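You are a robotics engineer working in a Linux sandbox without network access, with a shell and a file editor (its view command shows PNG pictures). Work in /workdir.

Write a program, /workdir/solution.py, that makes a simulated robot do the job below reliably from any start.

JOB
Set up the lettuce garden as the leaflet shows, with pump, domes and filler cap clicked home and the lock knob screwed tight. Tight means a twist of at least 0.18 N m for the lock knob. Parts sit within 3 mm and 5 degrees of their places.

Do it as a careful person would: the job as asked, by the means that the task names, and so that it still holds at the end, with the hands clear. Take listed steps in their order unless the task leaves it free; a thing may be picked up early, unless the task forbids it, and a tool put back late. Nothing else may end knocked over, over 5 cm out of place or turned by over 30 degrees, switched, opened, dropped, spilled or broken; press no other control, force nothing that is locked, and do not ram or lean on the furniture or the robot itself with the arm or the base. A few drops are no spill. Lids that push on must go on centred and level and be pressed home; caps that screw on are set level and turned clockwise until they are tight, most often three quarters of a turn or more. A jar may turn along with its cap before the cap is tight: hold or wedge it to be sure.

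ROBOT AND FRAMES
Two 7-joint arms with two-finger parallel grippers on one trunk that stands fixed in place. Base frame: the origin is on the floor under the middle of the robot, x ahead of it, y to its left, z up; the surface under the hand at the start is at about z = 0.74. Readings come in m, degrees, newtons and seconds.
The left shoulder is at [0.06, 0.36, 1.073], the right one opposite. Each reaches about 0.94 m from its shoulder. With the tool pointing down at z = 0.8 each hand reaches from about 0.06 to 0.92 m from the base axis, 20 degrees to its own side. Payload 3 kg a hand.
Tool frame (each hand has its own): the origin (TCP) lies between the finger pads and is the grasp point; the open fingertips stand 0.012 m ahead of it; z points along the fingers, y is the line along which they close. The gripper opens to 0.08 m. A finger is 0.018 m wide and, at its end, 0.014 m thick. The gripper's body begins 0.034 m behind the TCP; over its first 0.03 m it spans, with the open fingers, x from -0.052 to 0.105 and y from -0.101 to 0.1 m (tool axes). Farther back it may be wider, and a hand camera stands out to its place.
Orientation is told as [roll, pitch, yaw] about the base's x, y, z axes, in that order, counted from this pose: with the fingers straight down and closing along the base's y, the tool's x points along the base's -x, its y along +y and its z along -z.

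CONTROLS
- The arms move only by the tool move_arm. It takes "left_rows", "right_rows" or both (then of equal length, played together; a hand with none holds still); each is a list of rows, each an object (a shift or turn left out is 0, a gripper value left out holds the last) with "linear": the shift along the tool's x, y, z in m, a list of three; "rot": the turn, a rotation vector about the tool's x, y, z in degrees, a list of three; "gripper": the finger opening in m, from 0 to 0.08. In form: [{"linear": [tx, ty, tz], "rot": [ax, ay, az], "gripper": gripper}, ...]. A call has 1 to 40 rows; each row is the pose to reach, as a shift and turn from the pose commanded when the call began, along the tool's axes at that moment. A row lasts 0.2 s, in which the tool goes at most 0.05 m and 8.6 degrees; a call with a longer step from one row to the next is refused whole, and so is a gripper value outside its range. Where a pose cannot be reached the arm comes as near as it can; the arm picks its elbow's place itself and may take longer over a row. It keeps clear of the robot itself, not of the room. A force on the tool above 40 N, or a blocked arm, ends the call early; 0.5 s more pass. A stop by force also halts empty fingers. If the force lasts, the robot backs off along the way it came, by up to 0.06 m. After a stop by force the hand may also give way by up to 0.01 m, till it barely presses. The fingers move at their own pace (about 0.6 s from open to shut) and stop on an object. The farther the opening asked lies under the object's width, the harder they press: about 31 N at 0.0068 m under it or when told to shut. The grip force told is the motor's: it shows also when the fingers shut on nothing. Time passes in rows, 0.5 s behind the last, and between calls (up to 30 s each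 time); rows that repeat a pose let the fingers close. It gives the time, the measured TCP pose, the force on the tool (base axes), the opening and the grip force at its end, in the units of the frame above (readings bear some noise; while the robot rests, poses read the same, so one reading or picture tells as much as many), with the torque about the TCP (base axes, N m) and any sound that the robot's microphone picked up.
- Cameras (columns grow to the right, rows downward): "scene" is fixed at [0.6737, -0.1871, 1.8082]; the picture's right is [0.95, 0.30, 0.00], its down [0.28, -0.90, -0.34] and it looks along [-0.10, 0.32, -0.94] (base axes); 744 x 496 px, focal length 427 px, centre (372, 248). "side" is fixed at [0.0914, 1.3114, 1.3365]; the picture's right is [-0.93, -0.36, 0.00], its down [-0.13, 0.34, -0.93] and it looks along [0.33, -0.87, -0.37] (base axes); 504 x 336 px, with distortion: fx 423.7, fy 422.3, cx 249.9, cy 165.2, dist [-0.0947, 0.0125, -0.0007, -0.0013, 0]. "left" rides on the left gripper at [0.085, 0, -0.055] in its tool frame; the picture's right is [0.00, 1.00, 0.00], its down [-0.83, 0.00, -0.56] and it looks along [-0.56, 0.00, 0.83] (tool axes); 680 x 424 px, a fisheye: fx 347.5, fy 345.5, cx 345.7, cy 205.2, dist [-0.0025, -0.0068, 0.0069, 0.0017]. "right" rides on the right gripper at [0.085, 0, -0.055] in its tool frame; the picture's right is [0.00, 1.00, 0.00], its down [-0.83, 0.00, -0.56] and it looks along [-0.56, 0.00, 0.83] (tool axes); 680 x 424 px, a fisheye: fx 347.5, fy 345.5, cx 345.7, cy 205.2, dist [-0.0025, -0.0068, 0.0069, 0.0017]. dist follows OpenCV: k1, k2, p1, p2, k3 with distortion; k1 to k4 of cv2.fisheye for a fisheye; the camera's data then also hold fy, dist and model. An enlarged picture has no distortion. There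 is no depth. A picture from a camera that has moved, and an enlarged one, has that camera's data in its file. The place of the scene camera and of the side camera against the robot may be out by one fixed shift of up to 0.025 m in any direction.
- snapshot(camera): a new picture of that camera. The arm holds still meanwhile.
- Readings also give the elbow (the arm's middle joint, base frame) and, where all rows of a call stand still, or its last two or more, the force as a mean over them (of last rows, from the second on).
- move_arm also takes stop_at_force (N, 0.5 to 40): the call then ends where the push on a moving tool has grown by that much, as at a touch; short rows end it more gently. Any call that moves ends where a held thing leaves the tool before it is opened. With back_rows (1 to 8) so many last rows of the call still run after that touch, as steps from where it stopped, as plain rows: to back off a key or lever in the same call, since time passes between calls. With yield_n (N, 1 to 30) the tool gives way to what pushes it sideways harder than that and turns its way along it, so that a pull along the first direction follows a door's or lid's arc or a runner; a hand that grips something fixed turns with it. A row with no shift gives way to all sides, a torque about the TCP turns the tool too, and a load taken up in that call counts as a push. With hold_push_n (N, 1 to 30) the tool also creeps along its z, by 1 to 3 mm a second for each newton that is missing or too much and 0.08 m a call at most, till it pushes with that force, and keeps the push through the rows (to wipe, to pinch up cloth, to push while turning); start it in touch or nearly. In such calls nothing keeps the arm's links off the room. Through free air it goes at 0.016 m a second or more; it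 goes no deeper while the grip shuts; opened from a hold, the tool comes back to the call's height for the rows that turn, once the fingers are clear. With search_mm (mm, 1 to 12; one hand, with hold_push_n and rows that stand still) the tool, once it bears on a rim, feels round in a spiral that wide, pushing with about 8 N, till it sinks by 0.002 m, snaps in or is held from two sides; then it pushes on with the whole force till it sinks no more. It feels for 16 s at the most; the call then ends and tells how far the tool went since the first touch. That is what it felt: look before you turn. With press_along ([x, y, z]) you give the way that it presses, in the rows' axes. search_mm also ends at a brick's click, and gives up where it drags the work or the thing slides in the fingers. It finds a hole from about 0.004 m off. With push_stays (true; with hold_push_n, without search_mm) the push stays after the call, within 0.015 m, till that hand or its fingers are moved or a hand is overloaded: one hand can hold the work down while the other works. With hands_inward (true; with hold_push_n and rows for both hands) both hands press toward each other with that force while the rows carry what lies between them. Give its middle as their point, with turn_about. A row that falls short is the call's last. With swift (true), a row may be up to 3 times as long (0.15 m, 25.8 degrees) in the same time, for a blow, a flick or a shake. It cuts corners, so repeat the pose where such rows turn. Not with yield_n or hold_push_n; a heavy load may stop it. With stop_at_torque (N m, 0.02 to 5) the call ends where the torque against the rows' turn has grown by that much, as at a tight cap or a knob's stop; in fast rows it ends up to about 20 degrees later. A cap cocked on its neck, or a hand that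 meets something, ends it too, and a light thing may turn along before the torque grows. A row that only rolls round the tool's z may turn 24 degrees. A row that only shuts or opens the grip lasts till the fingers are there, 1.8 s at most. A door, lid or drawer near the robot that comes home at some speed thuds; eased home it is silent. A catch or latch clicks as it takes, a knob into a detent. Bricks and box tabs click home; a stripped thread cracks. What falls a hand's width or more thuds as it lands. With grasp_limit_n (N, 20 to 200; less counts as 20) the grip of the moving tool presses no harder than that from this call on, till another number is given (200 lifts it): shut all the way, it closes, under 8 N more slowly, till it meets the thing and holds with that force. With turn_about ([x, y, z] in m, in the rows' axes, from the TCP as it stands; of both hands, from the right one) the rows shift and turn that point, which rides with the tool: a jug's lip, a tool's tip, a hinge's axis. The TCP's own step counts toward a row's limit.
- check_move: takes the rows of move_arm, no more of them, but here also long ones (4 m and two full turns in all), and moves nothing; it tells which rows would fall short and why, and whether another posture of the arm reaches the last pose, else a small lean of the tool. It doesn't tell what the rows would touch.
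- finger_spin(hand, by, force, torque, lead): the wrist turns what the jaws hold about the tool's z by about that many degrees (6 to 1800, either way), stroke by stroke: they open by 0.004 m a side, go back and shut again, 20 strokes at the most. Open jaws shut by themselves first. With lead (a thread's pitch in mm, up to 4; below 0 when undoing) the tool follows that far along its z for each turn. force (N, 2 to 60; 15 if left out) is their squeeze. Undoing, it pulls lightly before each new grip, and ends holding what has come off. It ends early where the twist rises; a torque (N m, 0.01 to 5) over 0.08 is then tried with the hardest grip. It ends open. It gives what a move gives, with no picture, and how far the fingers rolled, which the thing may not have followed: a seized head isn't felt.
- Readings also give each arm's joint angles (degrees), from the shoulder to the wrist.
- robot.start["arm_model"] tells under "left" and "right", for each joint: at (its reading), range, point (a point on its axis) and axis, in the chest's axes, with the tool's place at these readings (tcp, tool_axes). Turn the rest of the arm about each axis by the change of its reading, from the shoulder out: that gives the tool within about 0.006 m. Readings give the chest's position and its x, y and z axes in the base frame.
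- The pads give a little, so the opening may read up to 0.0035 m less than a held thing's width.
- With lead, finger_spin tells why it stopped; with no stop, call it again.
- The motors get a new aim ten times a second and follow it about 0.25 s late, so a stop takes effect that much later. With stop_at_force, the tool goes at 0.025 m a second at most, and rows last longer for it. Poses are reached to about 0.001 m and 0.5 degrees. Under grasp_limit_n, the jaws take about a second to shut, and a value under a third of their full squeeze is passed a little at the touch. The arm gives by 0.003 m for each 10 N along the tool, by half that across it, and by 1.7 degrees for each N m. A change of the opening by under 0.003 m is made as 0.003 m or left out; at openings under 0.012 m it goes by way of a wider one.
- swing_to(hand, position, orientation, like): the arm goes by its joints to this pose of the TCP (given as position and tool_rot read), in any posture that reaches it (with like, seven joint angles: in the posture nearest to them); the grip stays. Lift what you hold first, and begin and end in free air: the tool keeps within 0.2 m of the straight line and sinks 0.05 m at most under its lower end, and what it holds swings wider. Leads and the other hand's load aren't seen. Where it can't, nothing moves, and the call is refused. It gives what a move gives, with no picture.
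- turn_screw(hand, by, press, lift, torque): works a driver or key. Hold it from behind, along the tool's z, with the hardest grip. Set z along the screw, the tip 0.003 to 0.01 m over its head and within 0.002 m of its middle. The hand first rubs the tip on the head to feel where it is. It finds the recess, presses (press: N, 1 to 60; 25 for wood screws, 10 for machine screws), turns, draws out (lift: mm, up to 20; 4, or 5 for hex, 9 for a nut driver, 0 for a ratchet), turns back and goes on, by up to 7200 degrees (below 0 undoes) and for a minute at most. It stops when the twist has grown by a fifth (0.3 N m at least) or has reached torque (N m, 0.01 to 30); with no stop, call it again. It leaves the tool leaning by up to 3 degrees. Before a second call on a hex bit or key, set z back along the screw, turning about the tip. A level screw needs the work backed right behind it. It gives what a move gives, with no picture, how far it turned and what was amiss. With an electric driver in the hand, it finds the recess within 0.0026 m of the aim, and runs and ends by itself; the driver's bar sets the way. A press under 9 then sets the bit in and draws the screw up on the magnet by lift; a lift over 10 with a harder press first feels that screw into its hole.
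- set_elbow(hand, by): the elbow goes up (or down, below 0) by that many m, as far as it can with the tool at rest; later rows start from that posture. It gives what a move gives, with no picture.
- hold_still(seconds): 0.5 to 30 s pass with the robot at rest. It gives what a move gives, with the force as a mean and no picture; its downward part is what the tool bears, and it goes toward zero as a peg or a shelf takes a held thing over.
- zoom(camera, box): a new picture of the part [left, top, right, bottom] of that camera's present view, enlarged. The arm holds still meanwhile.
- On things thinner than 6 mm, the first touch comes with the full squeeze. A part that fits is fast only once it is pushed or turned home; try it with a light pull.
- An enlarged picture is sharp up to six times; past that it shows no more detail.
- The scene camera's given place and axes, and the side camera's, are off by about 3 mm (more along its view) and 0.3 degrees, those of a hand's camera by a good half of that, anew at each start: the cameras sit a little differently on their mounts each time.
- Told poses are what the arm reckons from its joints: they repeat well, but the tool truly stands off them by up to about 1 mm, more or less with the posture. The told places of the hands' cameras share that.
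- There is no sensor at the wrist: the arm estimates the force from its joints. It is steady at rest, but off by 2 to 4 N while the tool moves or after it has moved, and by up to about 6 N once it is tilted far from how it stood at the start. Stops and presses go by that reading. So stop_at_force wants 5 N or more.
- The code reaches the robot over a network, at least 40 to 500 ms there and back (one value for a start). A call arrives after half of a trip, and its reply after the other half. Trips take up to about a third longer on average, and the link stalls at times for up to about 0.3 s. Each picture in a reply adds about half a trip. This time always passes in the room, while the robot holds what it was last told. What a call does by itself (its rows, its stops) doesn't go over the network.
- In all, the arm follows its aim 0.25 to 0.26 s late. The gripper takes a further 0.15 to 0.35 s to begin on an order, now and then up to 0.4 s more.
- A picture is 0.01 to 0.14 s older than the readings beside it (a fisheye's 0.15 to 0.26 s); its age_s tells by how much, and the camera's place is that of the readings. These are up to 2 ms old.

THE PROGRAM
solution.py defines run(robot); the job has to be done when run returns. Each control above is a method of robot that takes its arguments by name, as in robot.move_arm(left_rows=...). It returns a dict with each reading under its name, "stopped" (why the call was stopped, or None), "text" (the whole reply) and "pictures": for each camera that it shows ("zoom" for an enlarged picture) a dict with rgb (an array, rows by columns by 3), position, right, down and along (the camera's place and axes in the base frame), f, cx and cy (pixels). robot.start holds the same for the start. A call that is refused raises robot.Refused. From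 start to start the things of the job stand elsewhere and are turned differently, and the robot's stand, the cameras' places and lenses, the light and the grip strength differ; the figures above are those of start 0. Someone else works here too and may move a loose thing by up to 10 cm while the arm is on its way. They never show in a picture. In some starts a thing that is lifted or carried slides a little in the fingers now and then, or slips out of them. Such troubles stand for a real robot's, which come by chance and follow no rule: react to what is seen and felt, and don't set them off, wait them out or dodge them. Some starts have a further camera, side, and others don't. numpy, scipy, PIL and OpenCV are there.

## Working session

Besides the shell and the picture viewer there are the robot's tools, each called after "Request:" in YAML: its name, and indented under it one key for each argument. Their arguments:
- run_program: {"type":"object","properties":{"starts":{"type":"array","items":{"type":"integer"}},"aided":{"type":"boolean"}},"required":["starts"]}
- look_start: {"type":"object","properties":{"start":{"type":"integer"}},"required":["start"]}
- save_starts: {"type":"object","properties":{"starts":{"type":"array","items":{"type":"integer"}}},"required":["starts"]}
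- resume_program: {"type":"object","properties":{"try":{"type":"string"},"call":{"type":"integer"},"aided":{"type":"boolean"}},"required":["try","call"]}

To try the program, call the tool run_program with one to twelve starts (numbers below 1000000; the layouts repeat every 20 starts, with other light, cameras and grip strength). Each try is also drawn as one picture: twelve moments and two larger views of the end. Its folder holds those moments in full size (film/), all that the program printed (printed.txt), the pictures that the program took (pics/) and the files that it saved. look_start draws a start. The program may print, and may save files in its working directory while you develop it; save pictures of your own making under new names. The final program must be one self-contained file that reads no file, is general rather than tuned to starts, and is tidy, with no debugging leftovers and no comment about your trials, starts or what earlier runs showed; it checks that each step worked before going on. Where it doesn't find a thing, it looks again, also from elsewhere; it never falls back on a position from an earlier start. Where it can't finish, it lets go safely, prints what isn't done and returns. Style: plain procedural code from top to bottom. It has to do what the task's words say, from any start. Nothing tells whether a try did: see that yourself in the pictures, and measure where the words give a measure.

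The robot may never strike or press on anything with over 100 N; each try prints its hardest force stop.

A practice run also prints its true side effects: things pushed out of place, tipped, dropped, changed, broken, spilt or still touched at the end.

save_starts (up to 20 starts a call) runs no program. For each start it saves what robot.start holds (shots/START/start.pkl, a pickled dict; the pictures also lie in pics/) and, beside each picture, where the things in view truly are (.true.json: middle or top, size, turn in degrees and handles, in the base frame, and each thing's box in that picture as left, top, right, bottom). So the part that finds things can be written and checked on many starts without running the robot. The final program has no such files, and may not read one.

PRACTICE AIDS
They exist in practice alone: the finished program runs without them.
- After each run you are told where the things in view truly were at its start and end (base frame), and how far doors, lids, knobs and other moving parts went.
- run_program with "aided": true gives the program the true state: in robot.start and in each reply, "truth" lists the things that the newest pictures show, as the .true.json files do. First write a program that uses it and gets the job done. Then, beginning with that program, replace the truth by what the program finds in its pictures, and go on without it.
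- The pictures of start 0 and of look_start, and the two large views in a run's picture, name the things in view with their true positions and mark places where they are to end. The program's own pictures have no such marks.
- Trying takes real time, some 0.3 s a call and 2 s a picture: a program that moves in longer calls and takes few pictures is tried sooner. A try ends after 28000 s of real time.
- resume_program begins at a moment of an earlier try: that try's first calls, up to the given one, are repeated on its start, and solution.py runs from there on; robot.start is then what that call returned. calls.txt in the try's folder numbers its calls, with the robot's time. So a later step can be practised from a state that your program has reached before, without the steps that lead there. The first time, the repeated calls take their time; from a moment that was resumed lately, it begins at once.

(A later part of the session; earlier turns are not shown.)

```bash
cd /workdir && cat dev/ends.py | head -40; python dev/ends.py runs/032*; ls runs/032_start116 runs/032_start116/film; sed -n 1,140p solution.py
```

```text
"""sheet of the garden in the last film frame of each try"""
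import sys, glob, cv2, numpy as np
ims = []
for d in sys.argv[1:]:
    fs = sorted(glob.glob(d + '/film/*.png')); a = cv2.imread(fs[-1]); b = a.astype(np.float32)
    g = ((b[..., 1] > 1.25 * b[..., 2]) & (b[..., 1] > 1.25 * b[..., 0]) & (b[..., 1] > 40)).astype(np.float32)
    s = cv2.GaussianBlur(g, (0, 0), a.shape[0] / 25); y, x = np.unravel_index(s.argmax(), s.shape); k = a.shape[0] // 4
    c = cv2.resize(cv2.getRectSubPix(a, (2 * k, 2 * k), (float(x), float(y))), (420, 420), interpolation=cv2.INTER_CUBIC)
    cv2.putText(c, d.split('start')[-1], (4, 22), 0, .7, (0, 0, 255), 2, cv2.LINE_AA); ims.append(c)
while len(ims) % 3: ims.append(ims[0] * 0)
cv2.imwrite('/tmp/m.png', np.vstack([np.hstack(ims[i:i + 3]) for i in range(0, len(ims), 3)]))
runs/032_start116:
calls.txt
film
film.png
pics
printed.txt
solution.py

runs/032_start116/film:
00_0s.png
01_35s.png
02_97s.png
03_143s.png
04_202s.png
05_282s.png
06_389s.png
07_538s.png
08_740s.png
09_867s.png
10_1028s.png
11_1151s.png
"""Sets up the lettuce garden, step by step as the leaflet shows.

Every part is found by fitting a wire model of it to the pictures of the hand cameras. It is then
gripped, measured again in the fingers, brought over its place, felt into it and checked.
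Poses are 4 x 4 matrices in metres; the parts' own shapes are in millimetres.
"""
from itertools import chain, islice
from types import SimpleNamespace as NS

import cv2
import numpy as np
from numpy.linalg import inv, norm
from scipy.ndimage import maximum_filter, median_filter
from scipy.spatial.transform import Rotation

MM = 0.001
UP = np.array([0.0, 0.0, 1.0])
TABLE = 0.740
TRAY = TABLE + 4 * MM
TOOL_DOWN = np.diag([-1.0, 1.0, -1.0])
HANDS = ("left", "right")

state = NS(robot=None, reading=None, heard="", mount={}, pictures=0, cache={}, things=[], load=None, vacant=[], done=[])


class Trouble(Exception):
    """A step went wrong in a way that calls for a fresh look."""


class Impasse(Exception):
    """The job cannot go on."""


# ---------------------------------------------------------------- poses

def frame(position=(0, 0, 0), turn=np.eye(3)):
    pose = np.eye(4)
    pose[:3, :3], pose[:3, 3] = turn, position
    return pose


def spin(vector):
    return Rotation.from_rotvec(vector, degrees=True).as_matrix()


def euler(roll, pitch, yaw):
    return Rotation.from_euler("xyz", [roll, pitch, yaw], degrees=True).as_matrix()


def upright(position, yaw=0.0):
    return frame(position, spin([0, 0, yaw]))


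def offset(x=0.0, y=0.0, z=0.0, yaw=0.0):
    return upright(np.array([x, y, z]) * MM, yaw)


def raised(pose, height):
    return frame(pose[:3, 3] + UP * height, pose[:3, :3])


def nudged(pose, change):
    """The pose shifted by change[:3] mm and turned about its origin by change[3:] degrees."""
    return frame(pose[:3, 3] + np.asarray(change[:3]) * MM, spin(change[3:]) @ pose[:3, :3])


def carry(pose, points):
    return np.asarray(points) @ pose[:3, :3].T + pose[:3, 3]


def unit(vectors):
    return vectors / np.maximum(norm(vectors, axis=-1, keepdims=True), 1e-12)


def heading(vector):
    return np.degrees(np.arctan2(vector[1], vector[0]))


def wrapped(angle):
    return (angle + 180) % 360 - 180


def angle_between(a, b):
    return np.degrees(np.arccos(np.clip(unit(a) @ unit(b), -1, 1)))


def apart(a, b):
    """The level distance between two poses."""
    return norm(a[:2, 3] - b[:2, 3])


# ---------------------------------------------------------------- shapes

def box(low, high, fillet=0.0, trim=1.0, cut=False, drawn=True):
    return NS(form="box", low=np.array(low, float), high=np.array(high, float), fillet=fillet, trim=trim,
              cut=cut, drawn=drawn)


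def block(half_x, half_y, bottom, top, x=0.0, y=0.0, **options):
    return box([x - half_x, y - half_y, bottom], [x + half_x, y + half_y, top], **options)


def lathe(profile, rings, x=0.0, y=0.0, cut=False, ripple=0.0):
    """A round body from (radius, height) pairs; rings are the pairs that show as an edge, ripple is its fluting."""
    return NS(form="lathe", profile=np.array(profile, float), rings=rings, at=np.array([x, y, 0.0]), cut=cut,
              drawn=True, ripple=ripple)


def bore(radius, bottom, top, x=0.0, y=0.0, rings=(1, 2)):
    return lathe([(radius, bottom - 2), (radius, bottom), (radius, top), (radius, top + 2)], rings, x, y, cut=True)


def line(start, end, printed=False):
    return NS(form="line", start=np.array(start, float), end=np.array(end, float), printed=printed)


def rectangle(half_x, half_y, z, x=0.0, y=0.0, trim=1.0):
    return ([line([x - half_x + trim, y + s * half_y, z], [x + half_x - trim, y + s * half_y, z]) for s in (-1, 1)]
            + [line([x + s * half_x, y - half_y + trim, z], [x + s * half_x, y + half_y - trim, z]) for s in (-1, 1)])


RIM = 2.9
BASKET_HOLES = [(-62, -27), (-62, 27), (62, -27), (62, 27)]
CAP_HOLE, GAUGE_HOLE, SOCKET = (0, -36), (0, 36), (0, 74.1)
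SLATS = [first + side * 8.125 * k for first, side in ((30.3, 1), (-33.3, -1)) for k in range(7)]
DOME_TOP = [(18.15 * np.cos(a), 23.8 + 11.9 * np.sin(a)) for a in np.radians(np.arange(0, 90, 14.8))]

SHAPES = {
    "base": [block(105, 60, 0, 84.7, drawn=False), block(102, 57, 4, 95, cut=True, drawn=False),
             *rectangle(105, 60, 84.7, trim=7), *rectangle(105 - RIM, 60 - RIM, 84.7, trim=7),
             *rectangle(105, 60, 0, trim=7),
             line([-94, 52.1, 79], [94, 52.1, 79]), line([-94, -52.1, 79], [94, -52.1, 79]),
             block(14.1, 14.1, 0, 85, *SOCKET), block(9.3, 9.3, 25, 95, *SOCKET, cut=True, drawn=False),
             *rectangle(11.3, 11.3, 85, *SOCKET),
             block(21.6, 16.6, 4.2, 13.7), block(18.6, 13.6, 4, 20, cut=True, drawn=False),
             *rectangle(18.6, 13.6, 4.4)],
    "deck": [block(101.5, 56.5, -6, 0, trim=6), *[bore(15.4, -6, 0, *hole) for hole in BASKET_HOLES],
             bore(6.12, -6, 0, *GAUGE_HOLE), bore(10.8, -6, 0, *CAP_HOLE), block(21.7, 6, -3, 20, fillet=2.5)],
    "pump": [block(18, 13, 0, 38, fillet=2.9), lathe([(4, 38), (4, 48)], [1])],
    "cap": [lathe([(8.6, 0), (10.3, 2), (10.3, 7), (14.5, 7.01), (14.5, 10), (8, 10.01), (8, 24)], [4, 6])],
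```

View /workdir/runs/032_start118/film.png

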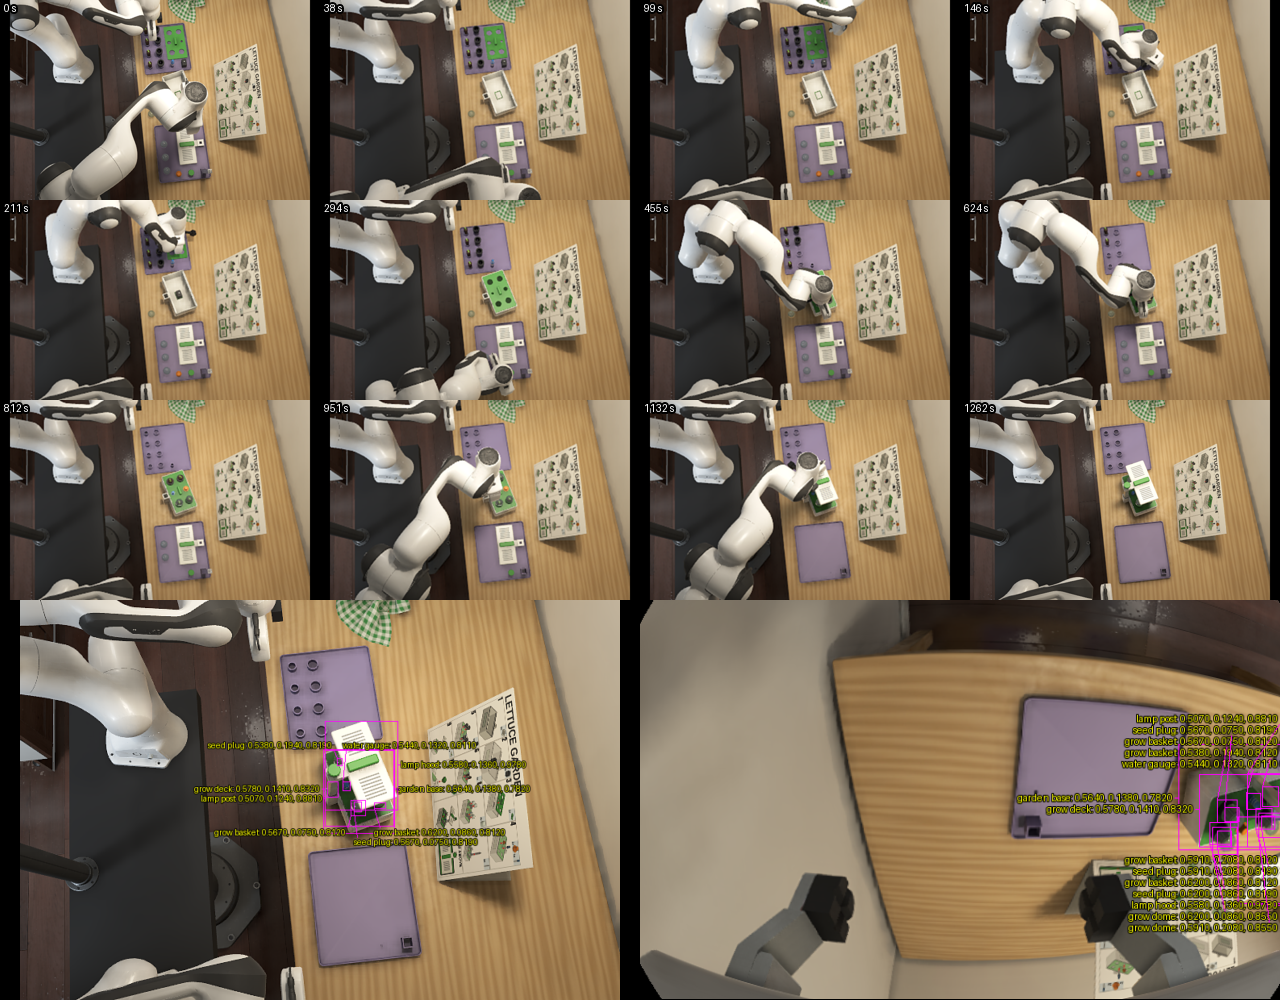

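View /tmp/m.png

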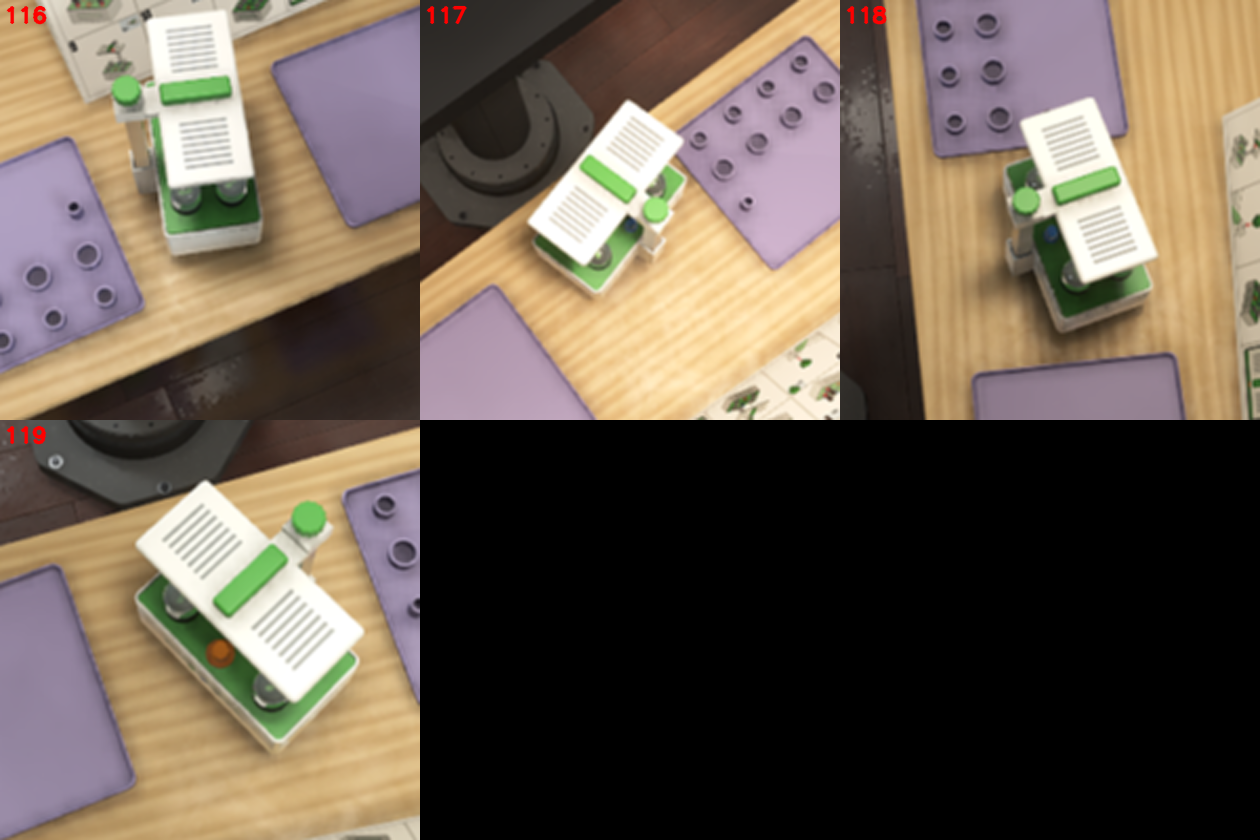

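```bash
cd /workdir && for d in runs/032*; do echo == $d; cat $d/printed.txt; head -3 $d/calls.txt; tail -12 $d/calls.txt | cut -c1-220; done; sed -n 140,200p solution.py
```

```text
== runs/032_start116
At the dome: the dome is not where it was.
The lettuce garden is set up.
1 1.6 s move_arm
2 3.7 s swing_to
3 5.1 s move_arm
661 962.4 s move_arm
662 964.5 s move_arm
663 1027.9 s finger_spin
664 1090.5 s finger_spin
665 1126.7 s finger_spin
666 1140.1 s finger_spin
667 1141.9 s move_arm
668 1142.6 s move_arm
669 1143.8 s move_arm
670 1147.3 s move_arm
671 1150.1 s swing_to
672 1151.4 s move_arm
== runs/032_start117
The lettuce garden is set up.
1 1.5 s move_arm
2 3.9 s swing_to
3 5.4 s move_arm
646 1062.5 s move_arm
647 1064.9 s move_arm
648 1129.2 s finger_spin
649 1193.6 s finger_spin
650 1230.6 s finger_spin
651 1243.8 s finger_spin
652 1245.7 s move_arm
653 1246.7 s move_arm
654 1248.1 s move_arm
655 1251.8 s move_arm
656 1254.2 s swing_to
657 1255.7 s move_arm
== runs/032_start118
At the dome: the dome is not where it was.
The lettuce garden is set up.
1 1.9 s move_arm
2 3.2 s swing_to
3 4.1 s move_arm
672 1061.3 s move_arm
673 1063.5 s move_arm
674 1131.7 s finger_spin
675 1198.3 s finger_spin
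676 1236.9 s finger_spin
677 1250.6 s finger_spin
678 1252.5 s move_arm
679 1253.3 s move_arm
680 1254.4 s move_arm
681 1258.0 s move_arm
682 1260.7 s swing_to
683 1262.1 s move_arm
== runs/032_start119
The lettuce garden is set up.
1 1.5 s move_arm
2 3.2 s swing_to
3 4.8 s move_arm
645 1029.8 s move_arm
646 1032.1 s move_arm
647 1096.5 s finger_spin
648 1160.8 s finger_spin
649 1199.4 s finger_spin
650 1213.5 s finger_spin
651 1215.4 s move_arm
652 1216.3 s move_arm
653 1217.4 s move_arm
654 1221.0 s move_arm
655 1224.8 s swing_to
656 1226.2 s move_arm
    "cap": [lathe([(8.6, 0), (10.3, 2), (10.3, 7), (14.5, 7.01), (14.5, 10), (8, 10.01), (8, 24)], [4, 6])],
    "gauge": [lathe([(5.8, 0), (5.8, 55), (9.5, 55.01), (9.5, 58.3), (7, 58.31), (7, 80.3), (5, 83.3)], [3])],
    "basket": [lathe([(11.9, 0), (15, 40), (19, 40.01), (19, 52), (15, 52.01), (15, 55)], [3, 5]),
               bore(12.1, 20, 55, rings=[2])],
    "plug": [lathe([(7.3, 0), (8.6, 3), (11.4, 60)], [2])],
    "dome": [lathe([(18.15, 0), *DOME_TOP], [1])],
    "post": [block(9, 9, 2, 200), block(6, 6, 200, 217.9), block(5, 5, 210, 219.4),
             lathe([(2.8, 219.4), (2.8, 229.8), (1.8, 231)], [2])],
    "hood": [block(100, 45, 0, 11.5, 0, -74.2, fillet=4.5, trim=4), block(11, 37.5, 4, 26.8, 0, -71.3, fillet=4),
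             block(16.2, 16.2, 0, 19), block(6.1, 6.1, -2, 25, cut=True, drawn=False), *rectangle(6.1, 6.1, 19),
             block(16, 9, 2, 10, 0, -25, drawn=False),
             *[line([x, -98, 11.5], [x, -50, 11.5], printed=True) for slat in SLATS for x in (slat - 1.8, slat + 1.8)],
             *[line([x - 1, y, 11.5], [x + 1, y, 11.5], printed=True) for x in SLATS for y in (-99.2, -49.2)]],
    "knob": [lathe([(7.3, 0), (7.3, 13.1), (14.7, 13.11), (14.7, 24.5), (13.2, 26)], [3, 4], ripple=0.75)],
}


def depth_in(shape, points):
    """How deep points lie inside a shape; below zero outside it."""
    x, y, z = np.moveaxis(points, -1, 0).astype(np.float32, order="C")
    depth = np.full_like(x, -1000)
    for piece in shape:
        if piece.form == "box":
            over = [np.maximum(low - along, along - high) + piece.fillet
                    for along, low, high in zip((x, y, z), piece.low.tolist(), piece.high.tolist())]
            outside = np.sqrt(sum(np.maximum(each, 0) ** 2 for each in over))
            inside = piece.fillet - outside - np.minimum(np.maximum(np.maximum(over[0], over[1]), over[2]), 0)
        elif piece.form == "lathe":
            radii, heights = piece.profile.T
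            inside = np.interp(z, heights, radii) - np.sqrt((x - piece.at[0]) ** 2 + (y - piece.at[1]) ** 2)
            inside = np.minimum(inside, np.minimum(z - heights[0], heights[-1] - z))
        else:
            continue
        depth = np.minimum(depth, -inside) if piece.cut else np.maximum(depth, inside)
    return depth


def stretch(start, end, step, trim=0.0):
    length = norm(end - start)
    count = max(1, int((length - 2 * trim) / step))
    shares = (trim + (length - 2 * trim) * (np.arange(count) + 0.5) / count) / length
    return start + shares[:, None] * (end - start), np.tile((end - start) / length, (count, 1))


def box_outline(piece, eye, step):
    corners = (piece.low + piece.fillet, piece.high - piece.fillet)
    for axis in range(3):
        across = [(axis + 1) % 3, (axis + 2) % 3]
        for sides in ((0, 0), (0, 1), (1, 0), (1, 1)):
            start, end = corners[0].copy(), corners[1].copy()
            start[across] = end[across] = [corners[side][k] for side, k in zip(sides, across)]
            if norm(end - start) < 2 * piece.trim + 2:
                continue
            points, ways = stretch(start, end, step, piece.trim)
            if not piece.fillet:
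                yield points, ways
                continue
            for sign in (1, -1):
                outward = sign * unit(np.cross(ways, eye - points))
                grazed = (outward[:, across] * (np.array(sides) - 0.5) >= 0).all(1)
                yield (points + outward * piece.fillet)[grazed], ways[grazed]
```

Request:
run_program:
  starts: [120,121,122,123]

```text
start 120: the program ran to its end; ended at 1331 s after 754 calls; force stops 0; side effects: none; picture: runs/033_start120/film.png
truly, at the start (base frame, m): garden base middle [0.588, 0.155, 0.782], turned -84.0 degrees; grow deck middle [0.612, 0.465, 0.757], turned -90.0 degrees; water gauge middle [0.575, 0.325, 0.785], turned -90.0 degrees; grow basket middle [0.512, 0.537, 0.771], turned -90.0 degrees; seed plug middle [0.453, 0.537, 0.774], turned -90.0 degrees; grow basket middle [0.512, 0.469, 0.771], turned -90.0 degrees; seed plug middle [0.453, 0.469, 0.774], turned -90.0 degrees; grow basket middle [0.512, 0.401, 0.771], turned -90.0 degrees; seed plug middle [0.453, 0.401, 0.774], turned -90.0 degrees; grow basket middle [0.512, 0.333, 0.771], turned -90.0 degrees; seed plug middle [0.453, 0.333, 0.774], turned -90.0 degrees; lamp post middle [0.655, -0.269, 0.859], turned -91.0 degrees; lamp hood middle [0.611, -0.126, 0.757], turned -91.0 degrees; water pump middle [0.64, 0.325, 0.768], turned -90.0 degrees; grow dome middle [0.457, 0.064, 0.758], turned -30.0 degrees; grow dome middle [0.475, -0.112, 0.762], turned -91.0 degrees
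truly, at the end (base frame, m): garden base middle [0.589, 0.153, 0.782], turned -85.0 degrees; grow deck middle [0.576, 0.151, 0.832], turned -85.0 degrees; water gauge middle [0.613, 0.154, 0.811], turned -99.0 degrees; grow basket middle [0.61, 0.093, 0.812], turned -84.0 degrees; seed plug middle [0.61, 0.092, 0.819], turned -83.0 degrees; grow basket middle [0.556, 0.088, 0.812], turned -130.0 degrees; seed plug middle [0.556, 0.087, 0.819], turned -114.0 degrees; grow basket middle [0.544, 0.212, 0.812], turned -133.0 degrees; seed plug middle [0.598, 0.215, 0.819], turned -115.0 degrees; grow basket middle [0.598, 0.215, 0.812], turned -56.0 degrees; seed plug middle [0.544, 0.212, 0.819], turned -59.0 degrees; lamp post middle [0.648, 0.158, 0.881], turned -85.0 degrees; lamp hood middle [0.596, 0.152, 0.978], turned -85.0 degrees; water pump middle [0.576, 0.152, 0.77], turned -84.0 degrees; grow dome middle [0.544, 0.212, 0.855], turned -28.0 degrees; grow dome middle [0.598, 0.215, 0.855], turned -44.0 degrees
At the pump: the base is not where it was.
At the pump: the base is not where it was.
At the deck: the base is not where it was.
The lettuce garden is set up.

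start 121: the program ran to its end; ended at 1377 s after 688 calls; force stops 0; side effects: none; picture: runs/033_start121/film.png
truly, at the start (base frame, m): garden base middle [0.641, 0.155, 0.782], turned -7.0 degrees; grow deck middle [0.717, 0.445, 0.757], turned -87.0 degrees; water gauge middle [0.688, 0.303, 0.785], turned -87.0 degrees; grow basket middle [0.613, 0.511, 0.771], turned -87.0 degrees; seed plug middle [0.554, 0.508, 0.774], turned -87.0 degrees; grow basket middle [0.617, 0.443, 0.771], turned -87.0 degrees; seed plug middle [0.558, 0.44, 0.774], turned -87.0 degrees; grow basket middle [0.621, 0.376, 0.771], turned -87.0 degrees; seed plug middle [0.562, 0.372, 0.774], turned -87.0 degrees; grow basket middle [0.625, 0.308, 0.771], turned -87.0 degrees; seed plug middle [0.566, 0.304, 0.774], turned -87.0 degrees; lamp post middle [0.755, -0.273, 0.859], turned -93.0 degrees; lamp hood middle [0.717, -0.129, 0.757], turned -93.0 degrees; water pump middle [0.753, 0.307, 0.768], turned -87.0 degrees; grow dome middle [0.719, 0.031, 0.758], turned -104.0 degrees; grow dome middle [0.581, -0.109, 0.762], turned -93.0 degrees
truly, at the end (base frame, m): garden base middle [0.641, 0.156, 0.782], turned -8.0 degrees; grow deck middle [0.64, 0.142, 0.832], turned -8.0 degrees; water gauge middle [0.645, 0.178, 0.811], turned -35.0 degrees; grow basket middle [0.699, 0.106, 0.812], turned -138.0 degrees; seed plug middle [0.705, 0.159, 0.819], turned -99.0 degrees; grow basket middle [0.582, 0.178, 0.812], turned -110.0 degrees; seed plug middle [0.699, 0.107, 0.819], turned -62.0 degrees; grow basket middle [0.575, 0.122, 0.812], turned -77.0 degrees; seed plug middle [0.576, 0.121, 0.819], turned -64.0 degrees; grow basket middle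 [0.705, 0.159, 0.812], turned -81.0 degrees; seed plug middle [0.581, 0.178, 0.819], turned -67.0 degrees; lamp post middle [0.649, 0.215, 0.881], turned -98.0 degrees; lamp hood middle [0.642, 0.163, 0.978], turned -8.0 degrees; water pump middle [0.639, 0.143, 0.77], turned -7.0 degrees; grow dome middle [0.705, 0.159, 0.855], turned -141.0 degrees; grow dome middle [0.582, 0.178, 0.855], turned -103.0 degrees
The lettuce garden is set up.

start 122: the program ran to its end; ended at 1169 s after 656 calls; force stops 0; side effects: none; picture: runs/033_start122/film.png
truly, at the start (base frame, m): garden base middle [0.48, -0.009, 0.782], turned -3.0 degrees; grow deck middle [0.612, 0.265, 0.757], turned -90.0 degrees; water gauge middle [0.575, 0.125, 0.785], turned -90.0 degrees; grow basket middle [0.512, 0.337, 0.771], turned -90.0 degrees; seed plug middle [0.453, 0.337, 0.774], turned -90.0 degrees; grow basket middle [0.512, 0.269, 0.771], turned -90.0 degrees; seed plug middle [0.453, 0.269, 0.774], turned -90.0 degrees; grow basket middle [0.512, 0.201, 0.771], turned -90.0 degrees; seed plug middle [0.453, 0.201, 0.774], turned -90.0 degrees; grow basket middle [0.512, 0.133, 0.771], turned -90.0 degrees; seed plug middle [0.453, 0.133, 0.774], turned -90.0 degrees; lamp post middle [0.653, -0.432, 0.859], turned -81.0 degrees; lamp hood middle [0.585, -0.299, 0.757], turned -81.0 degrees; water pump middle [0.64, 0.125, 0.768], turned -90.0 degrees; grow dome middle [0.411, -0.133, 0.758], turned 44.0 degrees; grow dome middle [0.449, -0.308, 0.762], turned -81.0 degrees
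truly, at the end (base frame, m): garden base middle [0.481, -0.008, 0.782], turned -2.0 degrees; grow deck middle [0.481, -0.022, 0.832], turned -2.0 degrees; water gauge middle [0.483, 0.015, 0.811], turned -93.0 degrees; grow basket middle [0.419, -0.045, 0.812], turned -47.0 degrees; seed plug middle [0.419, -0.044, 0.819], turned -63.0 degrees; grow basket middle [0.421, 0.009, 0.812], turned -48.0 degrees; seed plug middle [0.422, 0.008, 0.819], turned -64.0 degrees; grow basket middle [0.543, -0.052, 0.812], turned -136.0 degrees; seed plug middle [0.542, -0.053, 0.819], turned -61.0 degrees; grow basket middle [0.545, 0.003, 0.812], turned -47.0 degrees; seed plug middle [0.545, 0.004, 0.819], turned -48.0 degrees; lamp post middle [0.484, 0.051, 0.881], turned -92.0 degrees; lamp hood middle [0.482, -0.002, 0.978], turned -3.0 degrees; water pump middle [0.481, -0.022, 0.77], turned -2.0 degrees; grow dome middle [0.545, 0.003, 0.855], turned 42.0 degrees; grow dome middle [0.421, 0.009, 0.855], turned -55.0 degrees
The lettuce garden is set up.

start 123: the program ran to its end; ended at 1398 s after 657 calls; force stops 0; side effects: none; picture: runs/033_start123/film.png
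truly, at the start (base frame, m): garden base middle [0.634, 0.02, 0.782], turned 169.0 degrees; grow deck middle [0.712, 0.315, 0.757], turned -90.0 degrees; water gauge middle [0.675, 0.175, 0.785], turned -90.0 degrees; grow basket middle [0.612, 0.387, 0.771], turned -90.0 degrees; seed plug middle [0.553, 0.387, 0.774], turned -90.0 degrees; grow basket middle [0.612, 0.319, 0.771], turned -90.0 degrees; seed plug middle [0.553, 0.319, 0.774], turned -90.0 degrees; grow basket middle [0.612, 0.251, 0.771], turned -90.0 degrees; seed plug middle [0.553, 0.251, 0.774], turned -90.0 degrees; grow basket middle [0.612, 0.183, 0.771], turned -90.0 degrees; seed plug middle [0.553, 0.183, 0.774], turned -90.0 degrees; lamp post middle [0.73, -0.447, 0.859], turned -95.0 degrees; lamp hood middle [0.697, -0.302, 0.757], turned -95.0 degrees; water pump middle [0.74, 0.175, 0.768], turned -90.0 degrees; grow dome middle [0.535, -0.117, 0.758], turned -31.0 degrees; grow dome middle [0.563, -0.277, 0.762], turned -95.0 degrees
truly, at the end (base frame, m): garden base middle [0.634, 0.019, 0.782], turned 169.0 degrees; grow deck middle [0.637, 0.033, 0.832], turned 169.0 degrees; water gauge middle [0.63, -0.003, 0.811], turned -41.0 degrees; grow basket middle [0.704, 0.047, 0.812], turned -56.0 degrees; seed plug middle [0.704, 0.048, 0.819], turned -116.0 degrees; grow basket middle [0.693, -0.004, 0.812], turned -58.0 degrees; seed plug middle [0.694, -0.004, 0.819], turned -117.0 degrees; grow basket middle [0.582, 0.071, 0.812], turned -54.0 degrees; seed plug middle [0.583, 0.071, 0.819], turned -115.0 degrees; grow basket middle [0.572, 0.019, 0.812], turned -71.0 degrees; seed plug middle [0.572, 0.02, 0.819], turned -56.0 degrees; lamp post middle [0.622, -0.039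, 0.881], turned -101.0 degrees; lamp hood middle [0.632, 0.012, 0.978], turned 169.0 degrees; water pump middle [0.636, 0.033, 0.77], turned -11.0 degrees; grow dome middle [0.572, 0.019, 0.855], turned -27.0 degrees; grow dome middle [0.582, 0.071, 0.855], turned -75.0 degrees
The lettuce garden is set up.
```

```bash
cd /workdir && python dev/ends.py runs/033*; cp /tmp/m.png /tmp/m33.png; grep -n "not where it was" -B28 -A6 solution.py | sed -n 1,140p; ls runs/033_start120/pics | head -100 | tr '\n' ' '; sed -n 1,200p runs/033_start120/calls.txt | awk '{printf "%s:%s ", $1,$4}'
```

```text
912-    return thing.kind == "base" or thing.host is not None
913-
914-
915-def hiding(thing, *left_out):
916-    return neighbours(all_but(thing, *left_out), middle_of(thing.kind, thing.pose))
917-
918-
919-def landmark():
920-    """The part by which the garden is best found."""
921-    return next(thing for kind in ("hood", "deck", "base") for thing in filter(in_garden, state.things)
922-                if thing.kind == kind)
923-
924-
925-def relocate(thing, pose):
926-    """Notes a thing's new pose; a part of the garden takes the whole garden along."""
927-    if in_garden(thing):
928-        turn = heading((pose @ inv(thing.pose))[:, 0])
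929-        change = upright(pose[:3, 3] * [1, 1, 0], turn) @ frame(thing.pose[:3, 3] * [-1, -1, 0])
930-        for part in filter(in_garden, all_but(thing)):
931-            part.pose = change @ part.pose
932-    thing.pose, thing.sure = pose, True
933-
934-
935-def confirm(thing, found):
936-    """Demands a good fit; a little less so of a thing that has been looked for and found again."""
937-    if found.quality < LOOKS[thing.kind].crisp * max(1 - 0.12 * thing.doubts, 0.6):
938-        thing.doubts += 1
939-        (landmark() if in_garden(thing) else thing).sure = False
940:        raise Trouble(f"the {thing.kind} is not where it was")
941-
942-
943-def carrying(hand):
944-    return state.load if state.load and state.load.hand == hand else None
945-
946-
000_left.json 000_left.png 000_right.json 000_right.png 000_scene.json 000_scene.png 000_side.json 000_side.png 009_zoom.json 009_zoom.png 013_zoom.json 013_zoom.png 016_zoom.json 016_zoom.png 020_zoom.json 020_zoom.png 025_zoom.json 025_zoom.png 028_zoom.json 028_zoom.png 036_zoom.json 036_zoom.png 039_zoom.json 039_zoom.png 043_zoom.json 043_zoom.png 047_zoom.json 047_zoom.png 052_zoom.json 052_zoom.png 055_zoom.json 055_zoom.png 063_zoom.json 063_zoom.png 068_zoom.json 068_zoom.png 073_zoom.json 073_zoom.png 077_zoom.json 077_zoom.png 081_zoom.json 081_zoom.png 086_zoom.json 086_zoom.png 090_zoom.json 090_zoom.png 095_zoom.json 095_zoom.png 103_zoom.json 103_zoom.png 108_zoom.json 108_zoom.png 113_zoom.json 113_zoom.png 117_zoom.json 117_zoom.png 122_zoom.json 122_zoom.png 130_zoom.json 130_zoom.png 134_zoom.json 134_zoom.png 139_zoom.json 139_zoom.png 143_zoom.json 143_zoom.png 148_zoom.json 148_zoom.png 153_zoom.json 153_zoom.png 157_zoom.json 157_zoom.png 166_zoom.json 166_zoom.png 168_zoom.json 168_zoom.png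 170_zoom.json 170_zoom.png 183_zoom.json 183_zoom.png 187_zoom.json 187_zoom.png 192_zoom.json 192_zoom.png 199_zoom.json 199_zoom.png 204_zoom.json 204_zoom.png 208_zoom.json 208_zoom.png 212_zoom.json 212_zoom.png 217_zoom.json 217_zoom.png 221_zoom.json 221_zoom.png 226_zoom.json 226_zoom.png 233_zoom.json 233_zoom.png 1:move_arm 2:swing_to 3:move_arm 4:swing_to 5:move_arm 6:swing_to 7:hold_still 8:zoom 9:swing_to 10:hold_still 11:zoom 12:swing_to 13:hold_still 14:zoom 15:swing_to 16:hold_still 17:zoom 18:swing_to 19:move_arm 20:hold_still 21:zoom 22:swing_to 23:hold_still 24:zoom 25:swing_to 26:move_arm 27:move_arm 28:swing_to 29:hold_still 30:zoom 31:swing_to 32:hold_still 33:zoom 34:swing_to 35:hold_still 36:zoom 37:swing_to 38:hold_still 39:zoom 40:swing_to 41:move_arm 42:hold_still 43:zoom 44:swing_to 45:hold_still 46:zoom 47:swing_to 48:move_arm 49:swing_to 50:move_arm 51:hold_still 52:zoom 53:move_arm 54:swing_to 55:hold_still 56:zoom 57:move_arm 58:swing_to 59:hold_still 60:zoom 61:swing_to 62:move_arm 63:hold_still 64:zoom 65:swing_to 66:hold_still 67:zoom 68:move_arm 69:swing_to 70:hold_still 71:zoom 72:swing_to 73:move_arm 74:hold_still 75:zoom 76:move_arm 77:swing_to 78:hold_still 79:zoom 80:move_arm 81:move_arm 82:move_arm 83:move_arm 84:swing_to 85:hold_still 86:zoom 87:swing_to 88:move_arm 89:hold_still 90:zoom 91:swing_to 92:move_arm 93:hold_still 94:zoom 95:swing_to 96:move_arm 97:hold_still 98:zoom 99:move_arm 100:swing_to 101:hold_still 102:zoom 103:move_arm 104:move_arm 105:move_arm 106:move_arm 107:swing_to 108:hold_still 109:zoom 110:swing_to 111:move_arm 112:hold_still 113:zoom 114:swing_to 115:move_arm 116:hold_still 117:zoom 118:swing_to 119:move_arm 120:hold_still 121:zoom 122:move_arm 123:swing_to 124:hold_still 125:zoom 126:swing_to 127:move_arm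 128:hold_still 129:zoom 130:move_arm 131:move_arm 132:hold_still 133:zoom 134:move_arm 135:move_arm 136:move_arm 137:move_arm 138:swing_to 139:move_arm 140:hold_still 141:zoom 142:hold_still 143:zoom 144:hold_still 145:zoom 146:move_arm 147:move_arm 148:move_arm 149:move_arm 150:move_arm 151:move_arm 152:move_arm 153:swing_to 154:move_arm 155:hold_still 156:zoom 157:swing_to 158:move_arm 159:hold_still 160:zoom 161:move_arm 162:swing_to 163:hold_still 164:zoom 165:move_arm 166:move_arm 167:move_arm 168:move_arm 169:swing_to 170:hold_still 171:zoom 172:swing_to 173:move_arm 174:hold_still 175:zoom 176:swing_to 177:move_arm 178:hold_still 179:zoom 180:swing_to 181:move_arm 182:hold_still 183:zoom 184:move_arm 185:swing_to 186:hold_still 187:zoom 188:swing_to 189:move_arm 190:hold_still 191:zoom 192:move_arm 193:move_arm 194:hold_still 195:zoom 196:move_arm 197:move_arm 198:move_arm 199:move_arm 200:swing_to 
```

View /workdir/runs/033_start120/film.png

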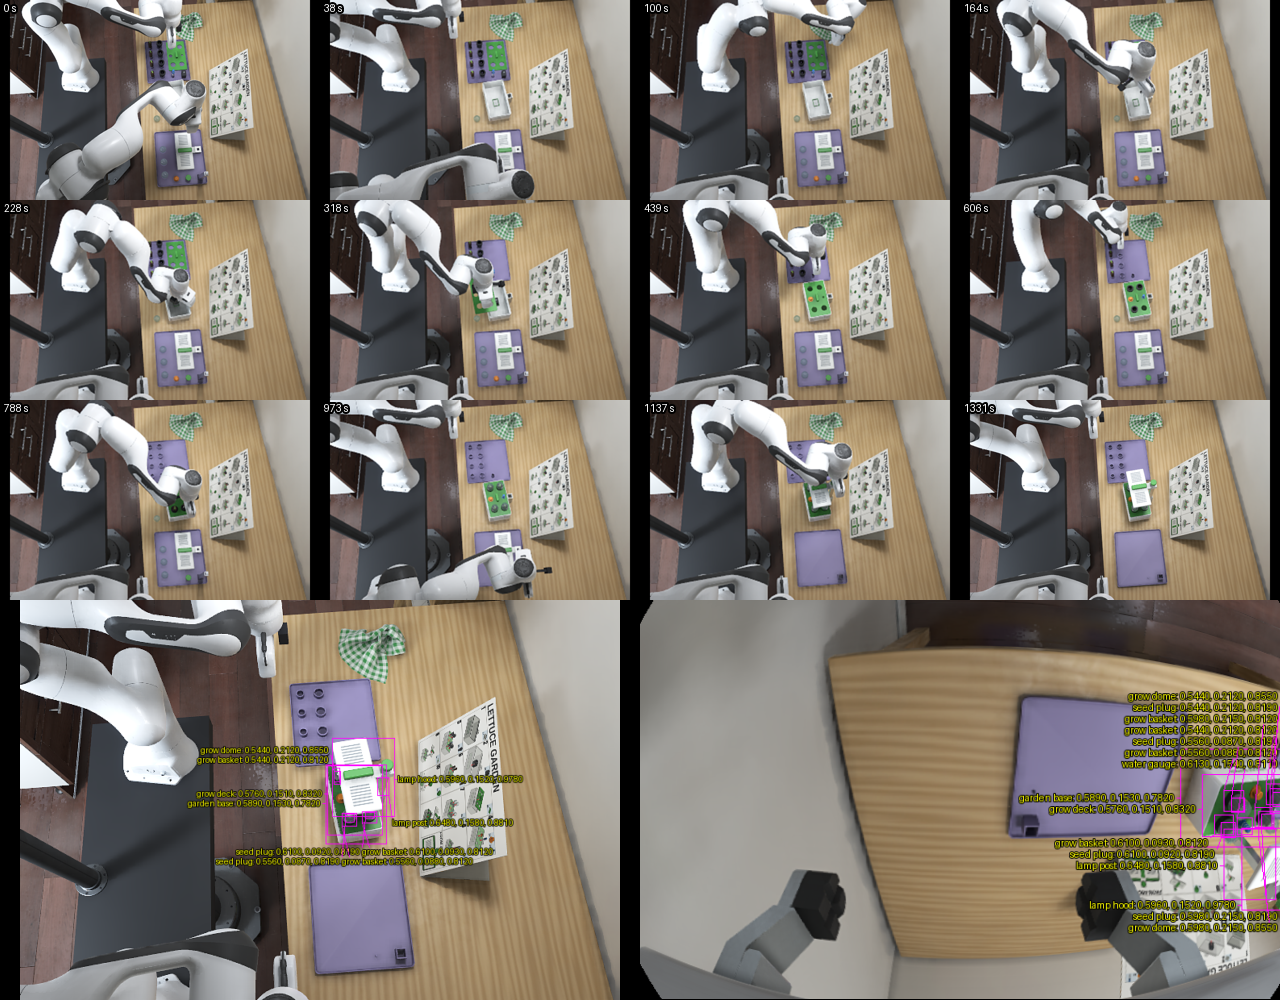

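View /tmp/m33.png

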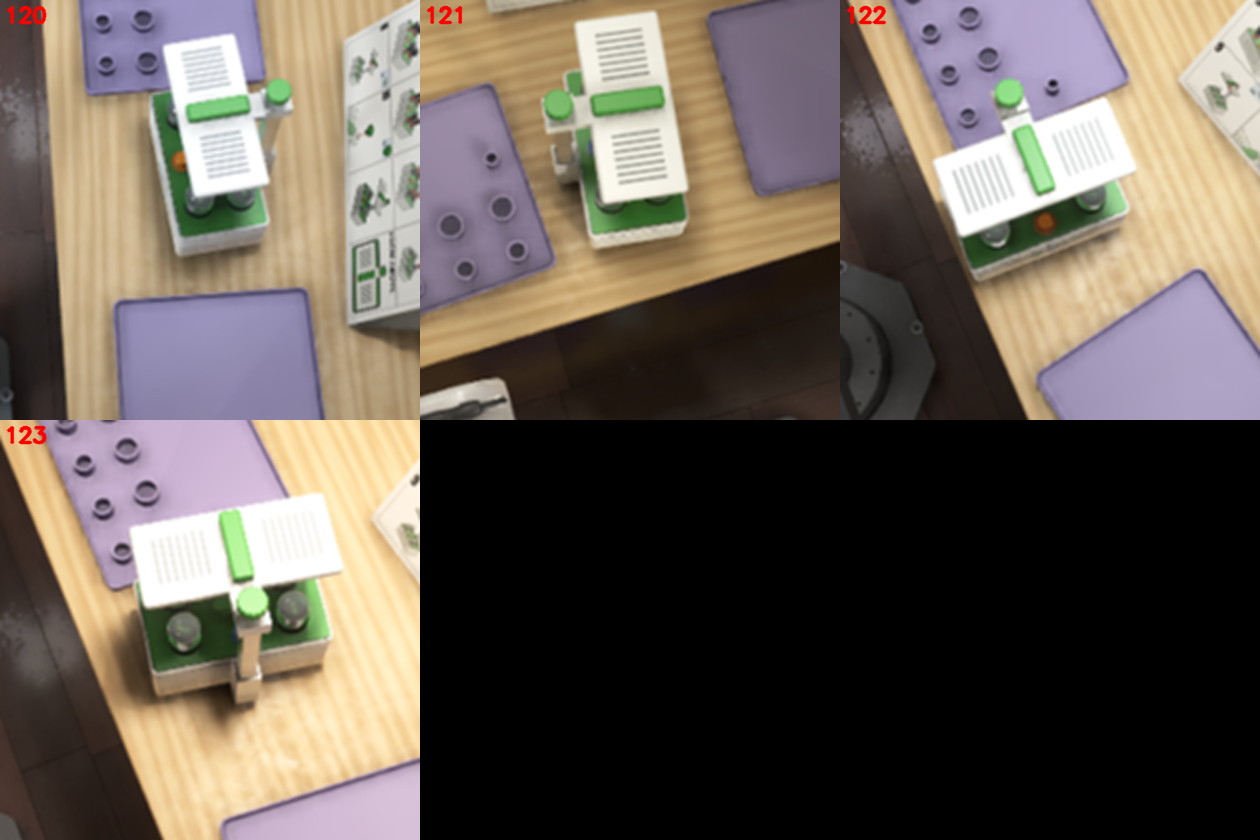

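```bash
cd /workdir && cat > /tmp/chk.py <<'EOF'
import numpy as np
E = {
116: dict(base=(0.621,-0.043,-15), deck=(0.618,-0.057,.832,-15), gauge=(0.628,-0.023), post=(0.636,0.014,.881,-105), hood=(0.623,-0.037,.978,-15), pump=(0.617,-0.057,.77,-13),
  r=[(0.552,-0.069),(0.552,-0.068),(0.564,-0.015),(0.564,-0.014),(0.672,-0.098),(0.673,-0.099),(0.685,-0.048),(0.685,-0.047),(0.685,-0.048),(0.552,-0.069)]),
117: dict(base=(0.484,0.002,-76), deck=(0.471,-0.002,.832,-76), gauge=(0.507,0.007), post=(0.541,0.016,.881,-76), hood=(0.49,0.003,.978,-76), pump=(0.47,-0.002,.77,-76),
  r=[(0.43,0.052),(0.482,0.064),(0.461,-0.069),(0.513,-0.055)]),
118: dict(base=(0.564,0.138,103), deck=(0.578,0.141,.832,103), gauge=(0.544,0.132), post=(0.507,0.124,.881,-77), hood=(0.558,0.136,.978,103), pump=(0.578,0.141,.77,-76),
  r=[(0.538,0.194),(0.591,0.208),(0.62,0.086),(0.567,0.075)]),
119: dict(base=(0.703,-0.005,27), deck=(0.711,-0.017,.832,27), gauge=(0.694,0.014), post=(0.676,0.048,.881,-63), hood=(0.7,0.001,.978,27), pump=(0.71,-0.017,.77,-152),
  r=[(0.668,-0.071),(0.644,-0.022),(0.644,-0.023),(0.779,-0.013),(0.779,-0.012),(0.754,0.035),(0.754,0.034)]),
120: dict(base=(0.589,0.153,-85), deck=(0.576,0.151,.832,-85), gauge=(0.613,0.154), post=(0.648,0.158,.881,-85), hood=(0.596,0.152,.978,-85), pump=(0.576,0.152,.77,-84),
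  r=[(0.61,0.093),(0.61,0.092),(0.556,0.088),(0.556,0.087),(0.544,0.212),(0.598,0.215)]),
121: dict(base=(0.641,0.156,-8), deck=(0.64,0.142,.832,-8), gauge=(0.645,0.178), post=(0.649,0.215,.881,-98), hood=(0.642,0.163,.978,-8), pump=(0.639,0.143,.77,-7),
  r=[(0.699,0.106),(0.705,0.159),(0.582,0.178),(0.699,0.107),(0.575,0.122),(0.576,0.121),(0.581,0.178)]),
122: dict(base=(0.481,-0.008,-2), deck=(0.481,-0.022,.832,-2), gauge=(0.483,0.015), post=(0.484,0.051,.881,-92), hood=(0.482,-0.002,.978,-3), pump=(0.481,-0.022,.77,-2),
  r=[(0.419,-0.045),(0.419,-0.044),(0.421,0.009),(0.422,0.008),(0.543,-0.052),(0.542,-0.053),(0.545,0.003),(0.545,0.004)]),
123: dict(base=(0.634,0.019,169), deck=(0.637,0.033,.832,169), gauge=(0.63,-0.003), post=(0.622,-0.039,.881,-101), hood=(0.632,0.012,.978,169), pump=(0.636,0.033,.77,-11),
  r=[(0.704,0.047),(0.704,0.048),(0.693,-0.004),(0.694,-0.004),(0.582,0.071),(0.583,0.071),(0.572,0.019),(0.572,0.02)]),
}
for s,e in E.items():
    x,y,t=e['base']; a=np.radians(t); R=np.array([[np.cos(a),np.sin(a)],[-np.sin(a),np.cos(a)]])
    L=lambda p:(R@(np.array(p[:2])-(x,y)))*1000+(0,14.1)
    d={k:np.linalg.norm(L(e[k])-v) for k,v in dict(deck=(0,0),pump=(0,0),gauge=(0,36),post=(0,74.1),hood=(0,20.6)).items()}
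    r=max(np.linalg.norm(np.abs(L(p))-(62,27)) for p in e['r'])
    ang={k:(e[k][3]-t+m/2)%m-m/2 for k,m in dict(deck=360,hood=360,pump=180,post=90).items()}
    print(s,{k:round(v,1) for k,v in d.items()},'round parts max',round(r,1),ang)
EOF
python /tmp/chk.py; md5sum solution.py runs/033_start123/solution.py; for d in runs/029* runs/030* runs/032* runs/033*; do echo "$d: $(tr '\n' '|' < $d/printed.txt)"; done
```

```text
116 {'deck': np.float64(0.8), 'pump': np.float64(0.5), 'gauge': np.float64(1.8), 'post': np.float64(1.1), 'hood': np.float64(0.4)} round parts max 2.8 {'deck': 0.0, 'hood': 0.0, 'pump': 2.0, 'post': 0.0}
117 {'deck': np.float64(0.9), 'pump': np.float64(0.7), 'gauge': np.float64(1.8), 'post': np.float64(1.3), 'hood': np.float64(0.6)} round parts max 2.1 {'deck': 0.0, 'hood': 0.0, 'pump': 0.0, 'post': 0.0}
118 {'deck': np.float64(0.3), 'pump': np.float64(0.3), 'gauge': np.float64(1.7), 'post': np.float64(1.5), 'hood': np.float64(0.6)} round parts max 2.2 {'deck': 0.0, 'hood': 0.0, 'pump': 1.0, 'post': 0.0}
119 {'deck': np.float64(1.7), 'pump': np.float64(0.8), 'gauge': np.float64(1.1), 'post': np.float64(0.5), 'hood': np.float64(0.2)} round parts max 2.6 {'deck': 0.0, 'hood': 0.0, 'pump': 1.0, 'post': 0.0}
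120 {'deck': np.float64(1.3), 'pump': np.float64(1.1), 'gauge': np.float64(2.4), 'post': np.float64(0.8), 'hood': np.float64(1.7)} round parts max 2.8 {'deck': 0.0, 'hood': 0.0, 'pump': 1.0, 'post': 0.0}
121 {'deck': np.float64(1.0), 'pump': np.float64(1.0), 'gauge': np.float64(1.0), 'post': np.float64(0.5), 'hood': np.float64(0.6)} round parts max 3.6 {'deck': 0.0, 'hood': 0.0, 'pump': 1.0, 'post': 0.0}
122 {'deck': np.float64(0.5), 'pump': np.float64(0.5), 'gauge': np.float64(1.7), 'post': np.float64(1.3), 'hood': np.float64(0.9)} round parts max 3.2 {'deck': 0.0, 'hood': -1.0, 'pump': 0.0, 'post': 0.0}
123 {'deck': np.float64(0.3), 'pump': np.float64(0.7), 'gauge': np.float64(0.5), 'post': np.float64(1.1), 'hood': np.float64(1.0)} round parts max 2.3 {'deck': 0.0, 'hood': 0.0, 'pump': 0.0, 'post': 0.0}
9a960b3c7ae119b45aa21adebd7e5029  solution.py
9a960b3c7ae119b45aa21adebd7e5029  runs/033_start123/solution.py
runs/029_start104: The lettuce garden is set up.|
runs/029_start105: The lettuce garden is set up.|
runs/029_start106: At the pump: the pump is not where it was.|The lettuce garden is set up.|
runs/029_start107: The lettuce garden is set up.|
runs/029_start108: At the dome: the dome is not where it was.|The lettuce garden is set up.|
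runs/029_start109: The lettuce garden is set up.|
runs/030_start110: At the pump: the pump is not where it was.|The lettuce garden is set up.|
runs/030_start111: The lettuce garden is set up.|
runs/030_start112: The lettuce garden is set up.|
runs/030_start113: At the pump: the pump is not where it was.|The lettuce garden is set up.|
runs/030_start114: The lettuce garden is set up.|
runs/030_start115: The lettuce garden is set up.|
runs/032_start116: At the dome: the dome is not where it was.|The lettuce garden is set up.|
runs/032_start117: The lettuce garden is set up.|
runs/032_start118: At the dome: the dome is not where it was.|The lettuce garden is set up.|
runs/032_start119: The lettuce garden is set up.|
runs/033_start120: At the pump: the base is not where it was.|At the pump: the base is not where it was.|At the deck: the base is not where it was.|The lettuce garden is set up.|
runs/033_start121: The lettuce garden is set up.|
runs/033_start122: The lettuce garden is set up.|
runs/033_start123: The lettuce garden is set up.|
```

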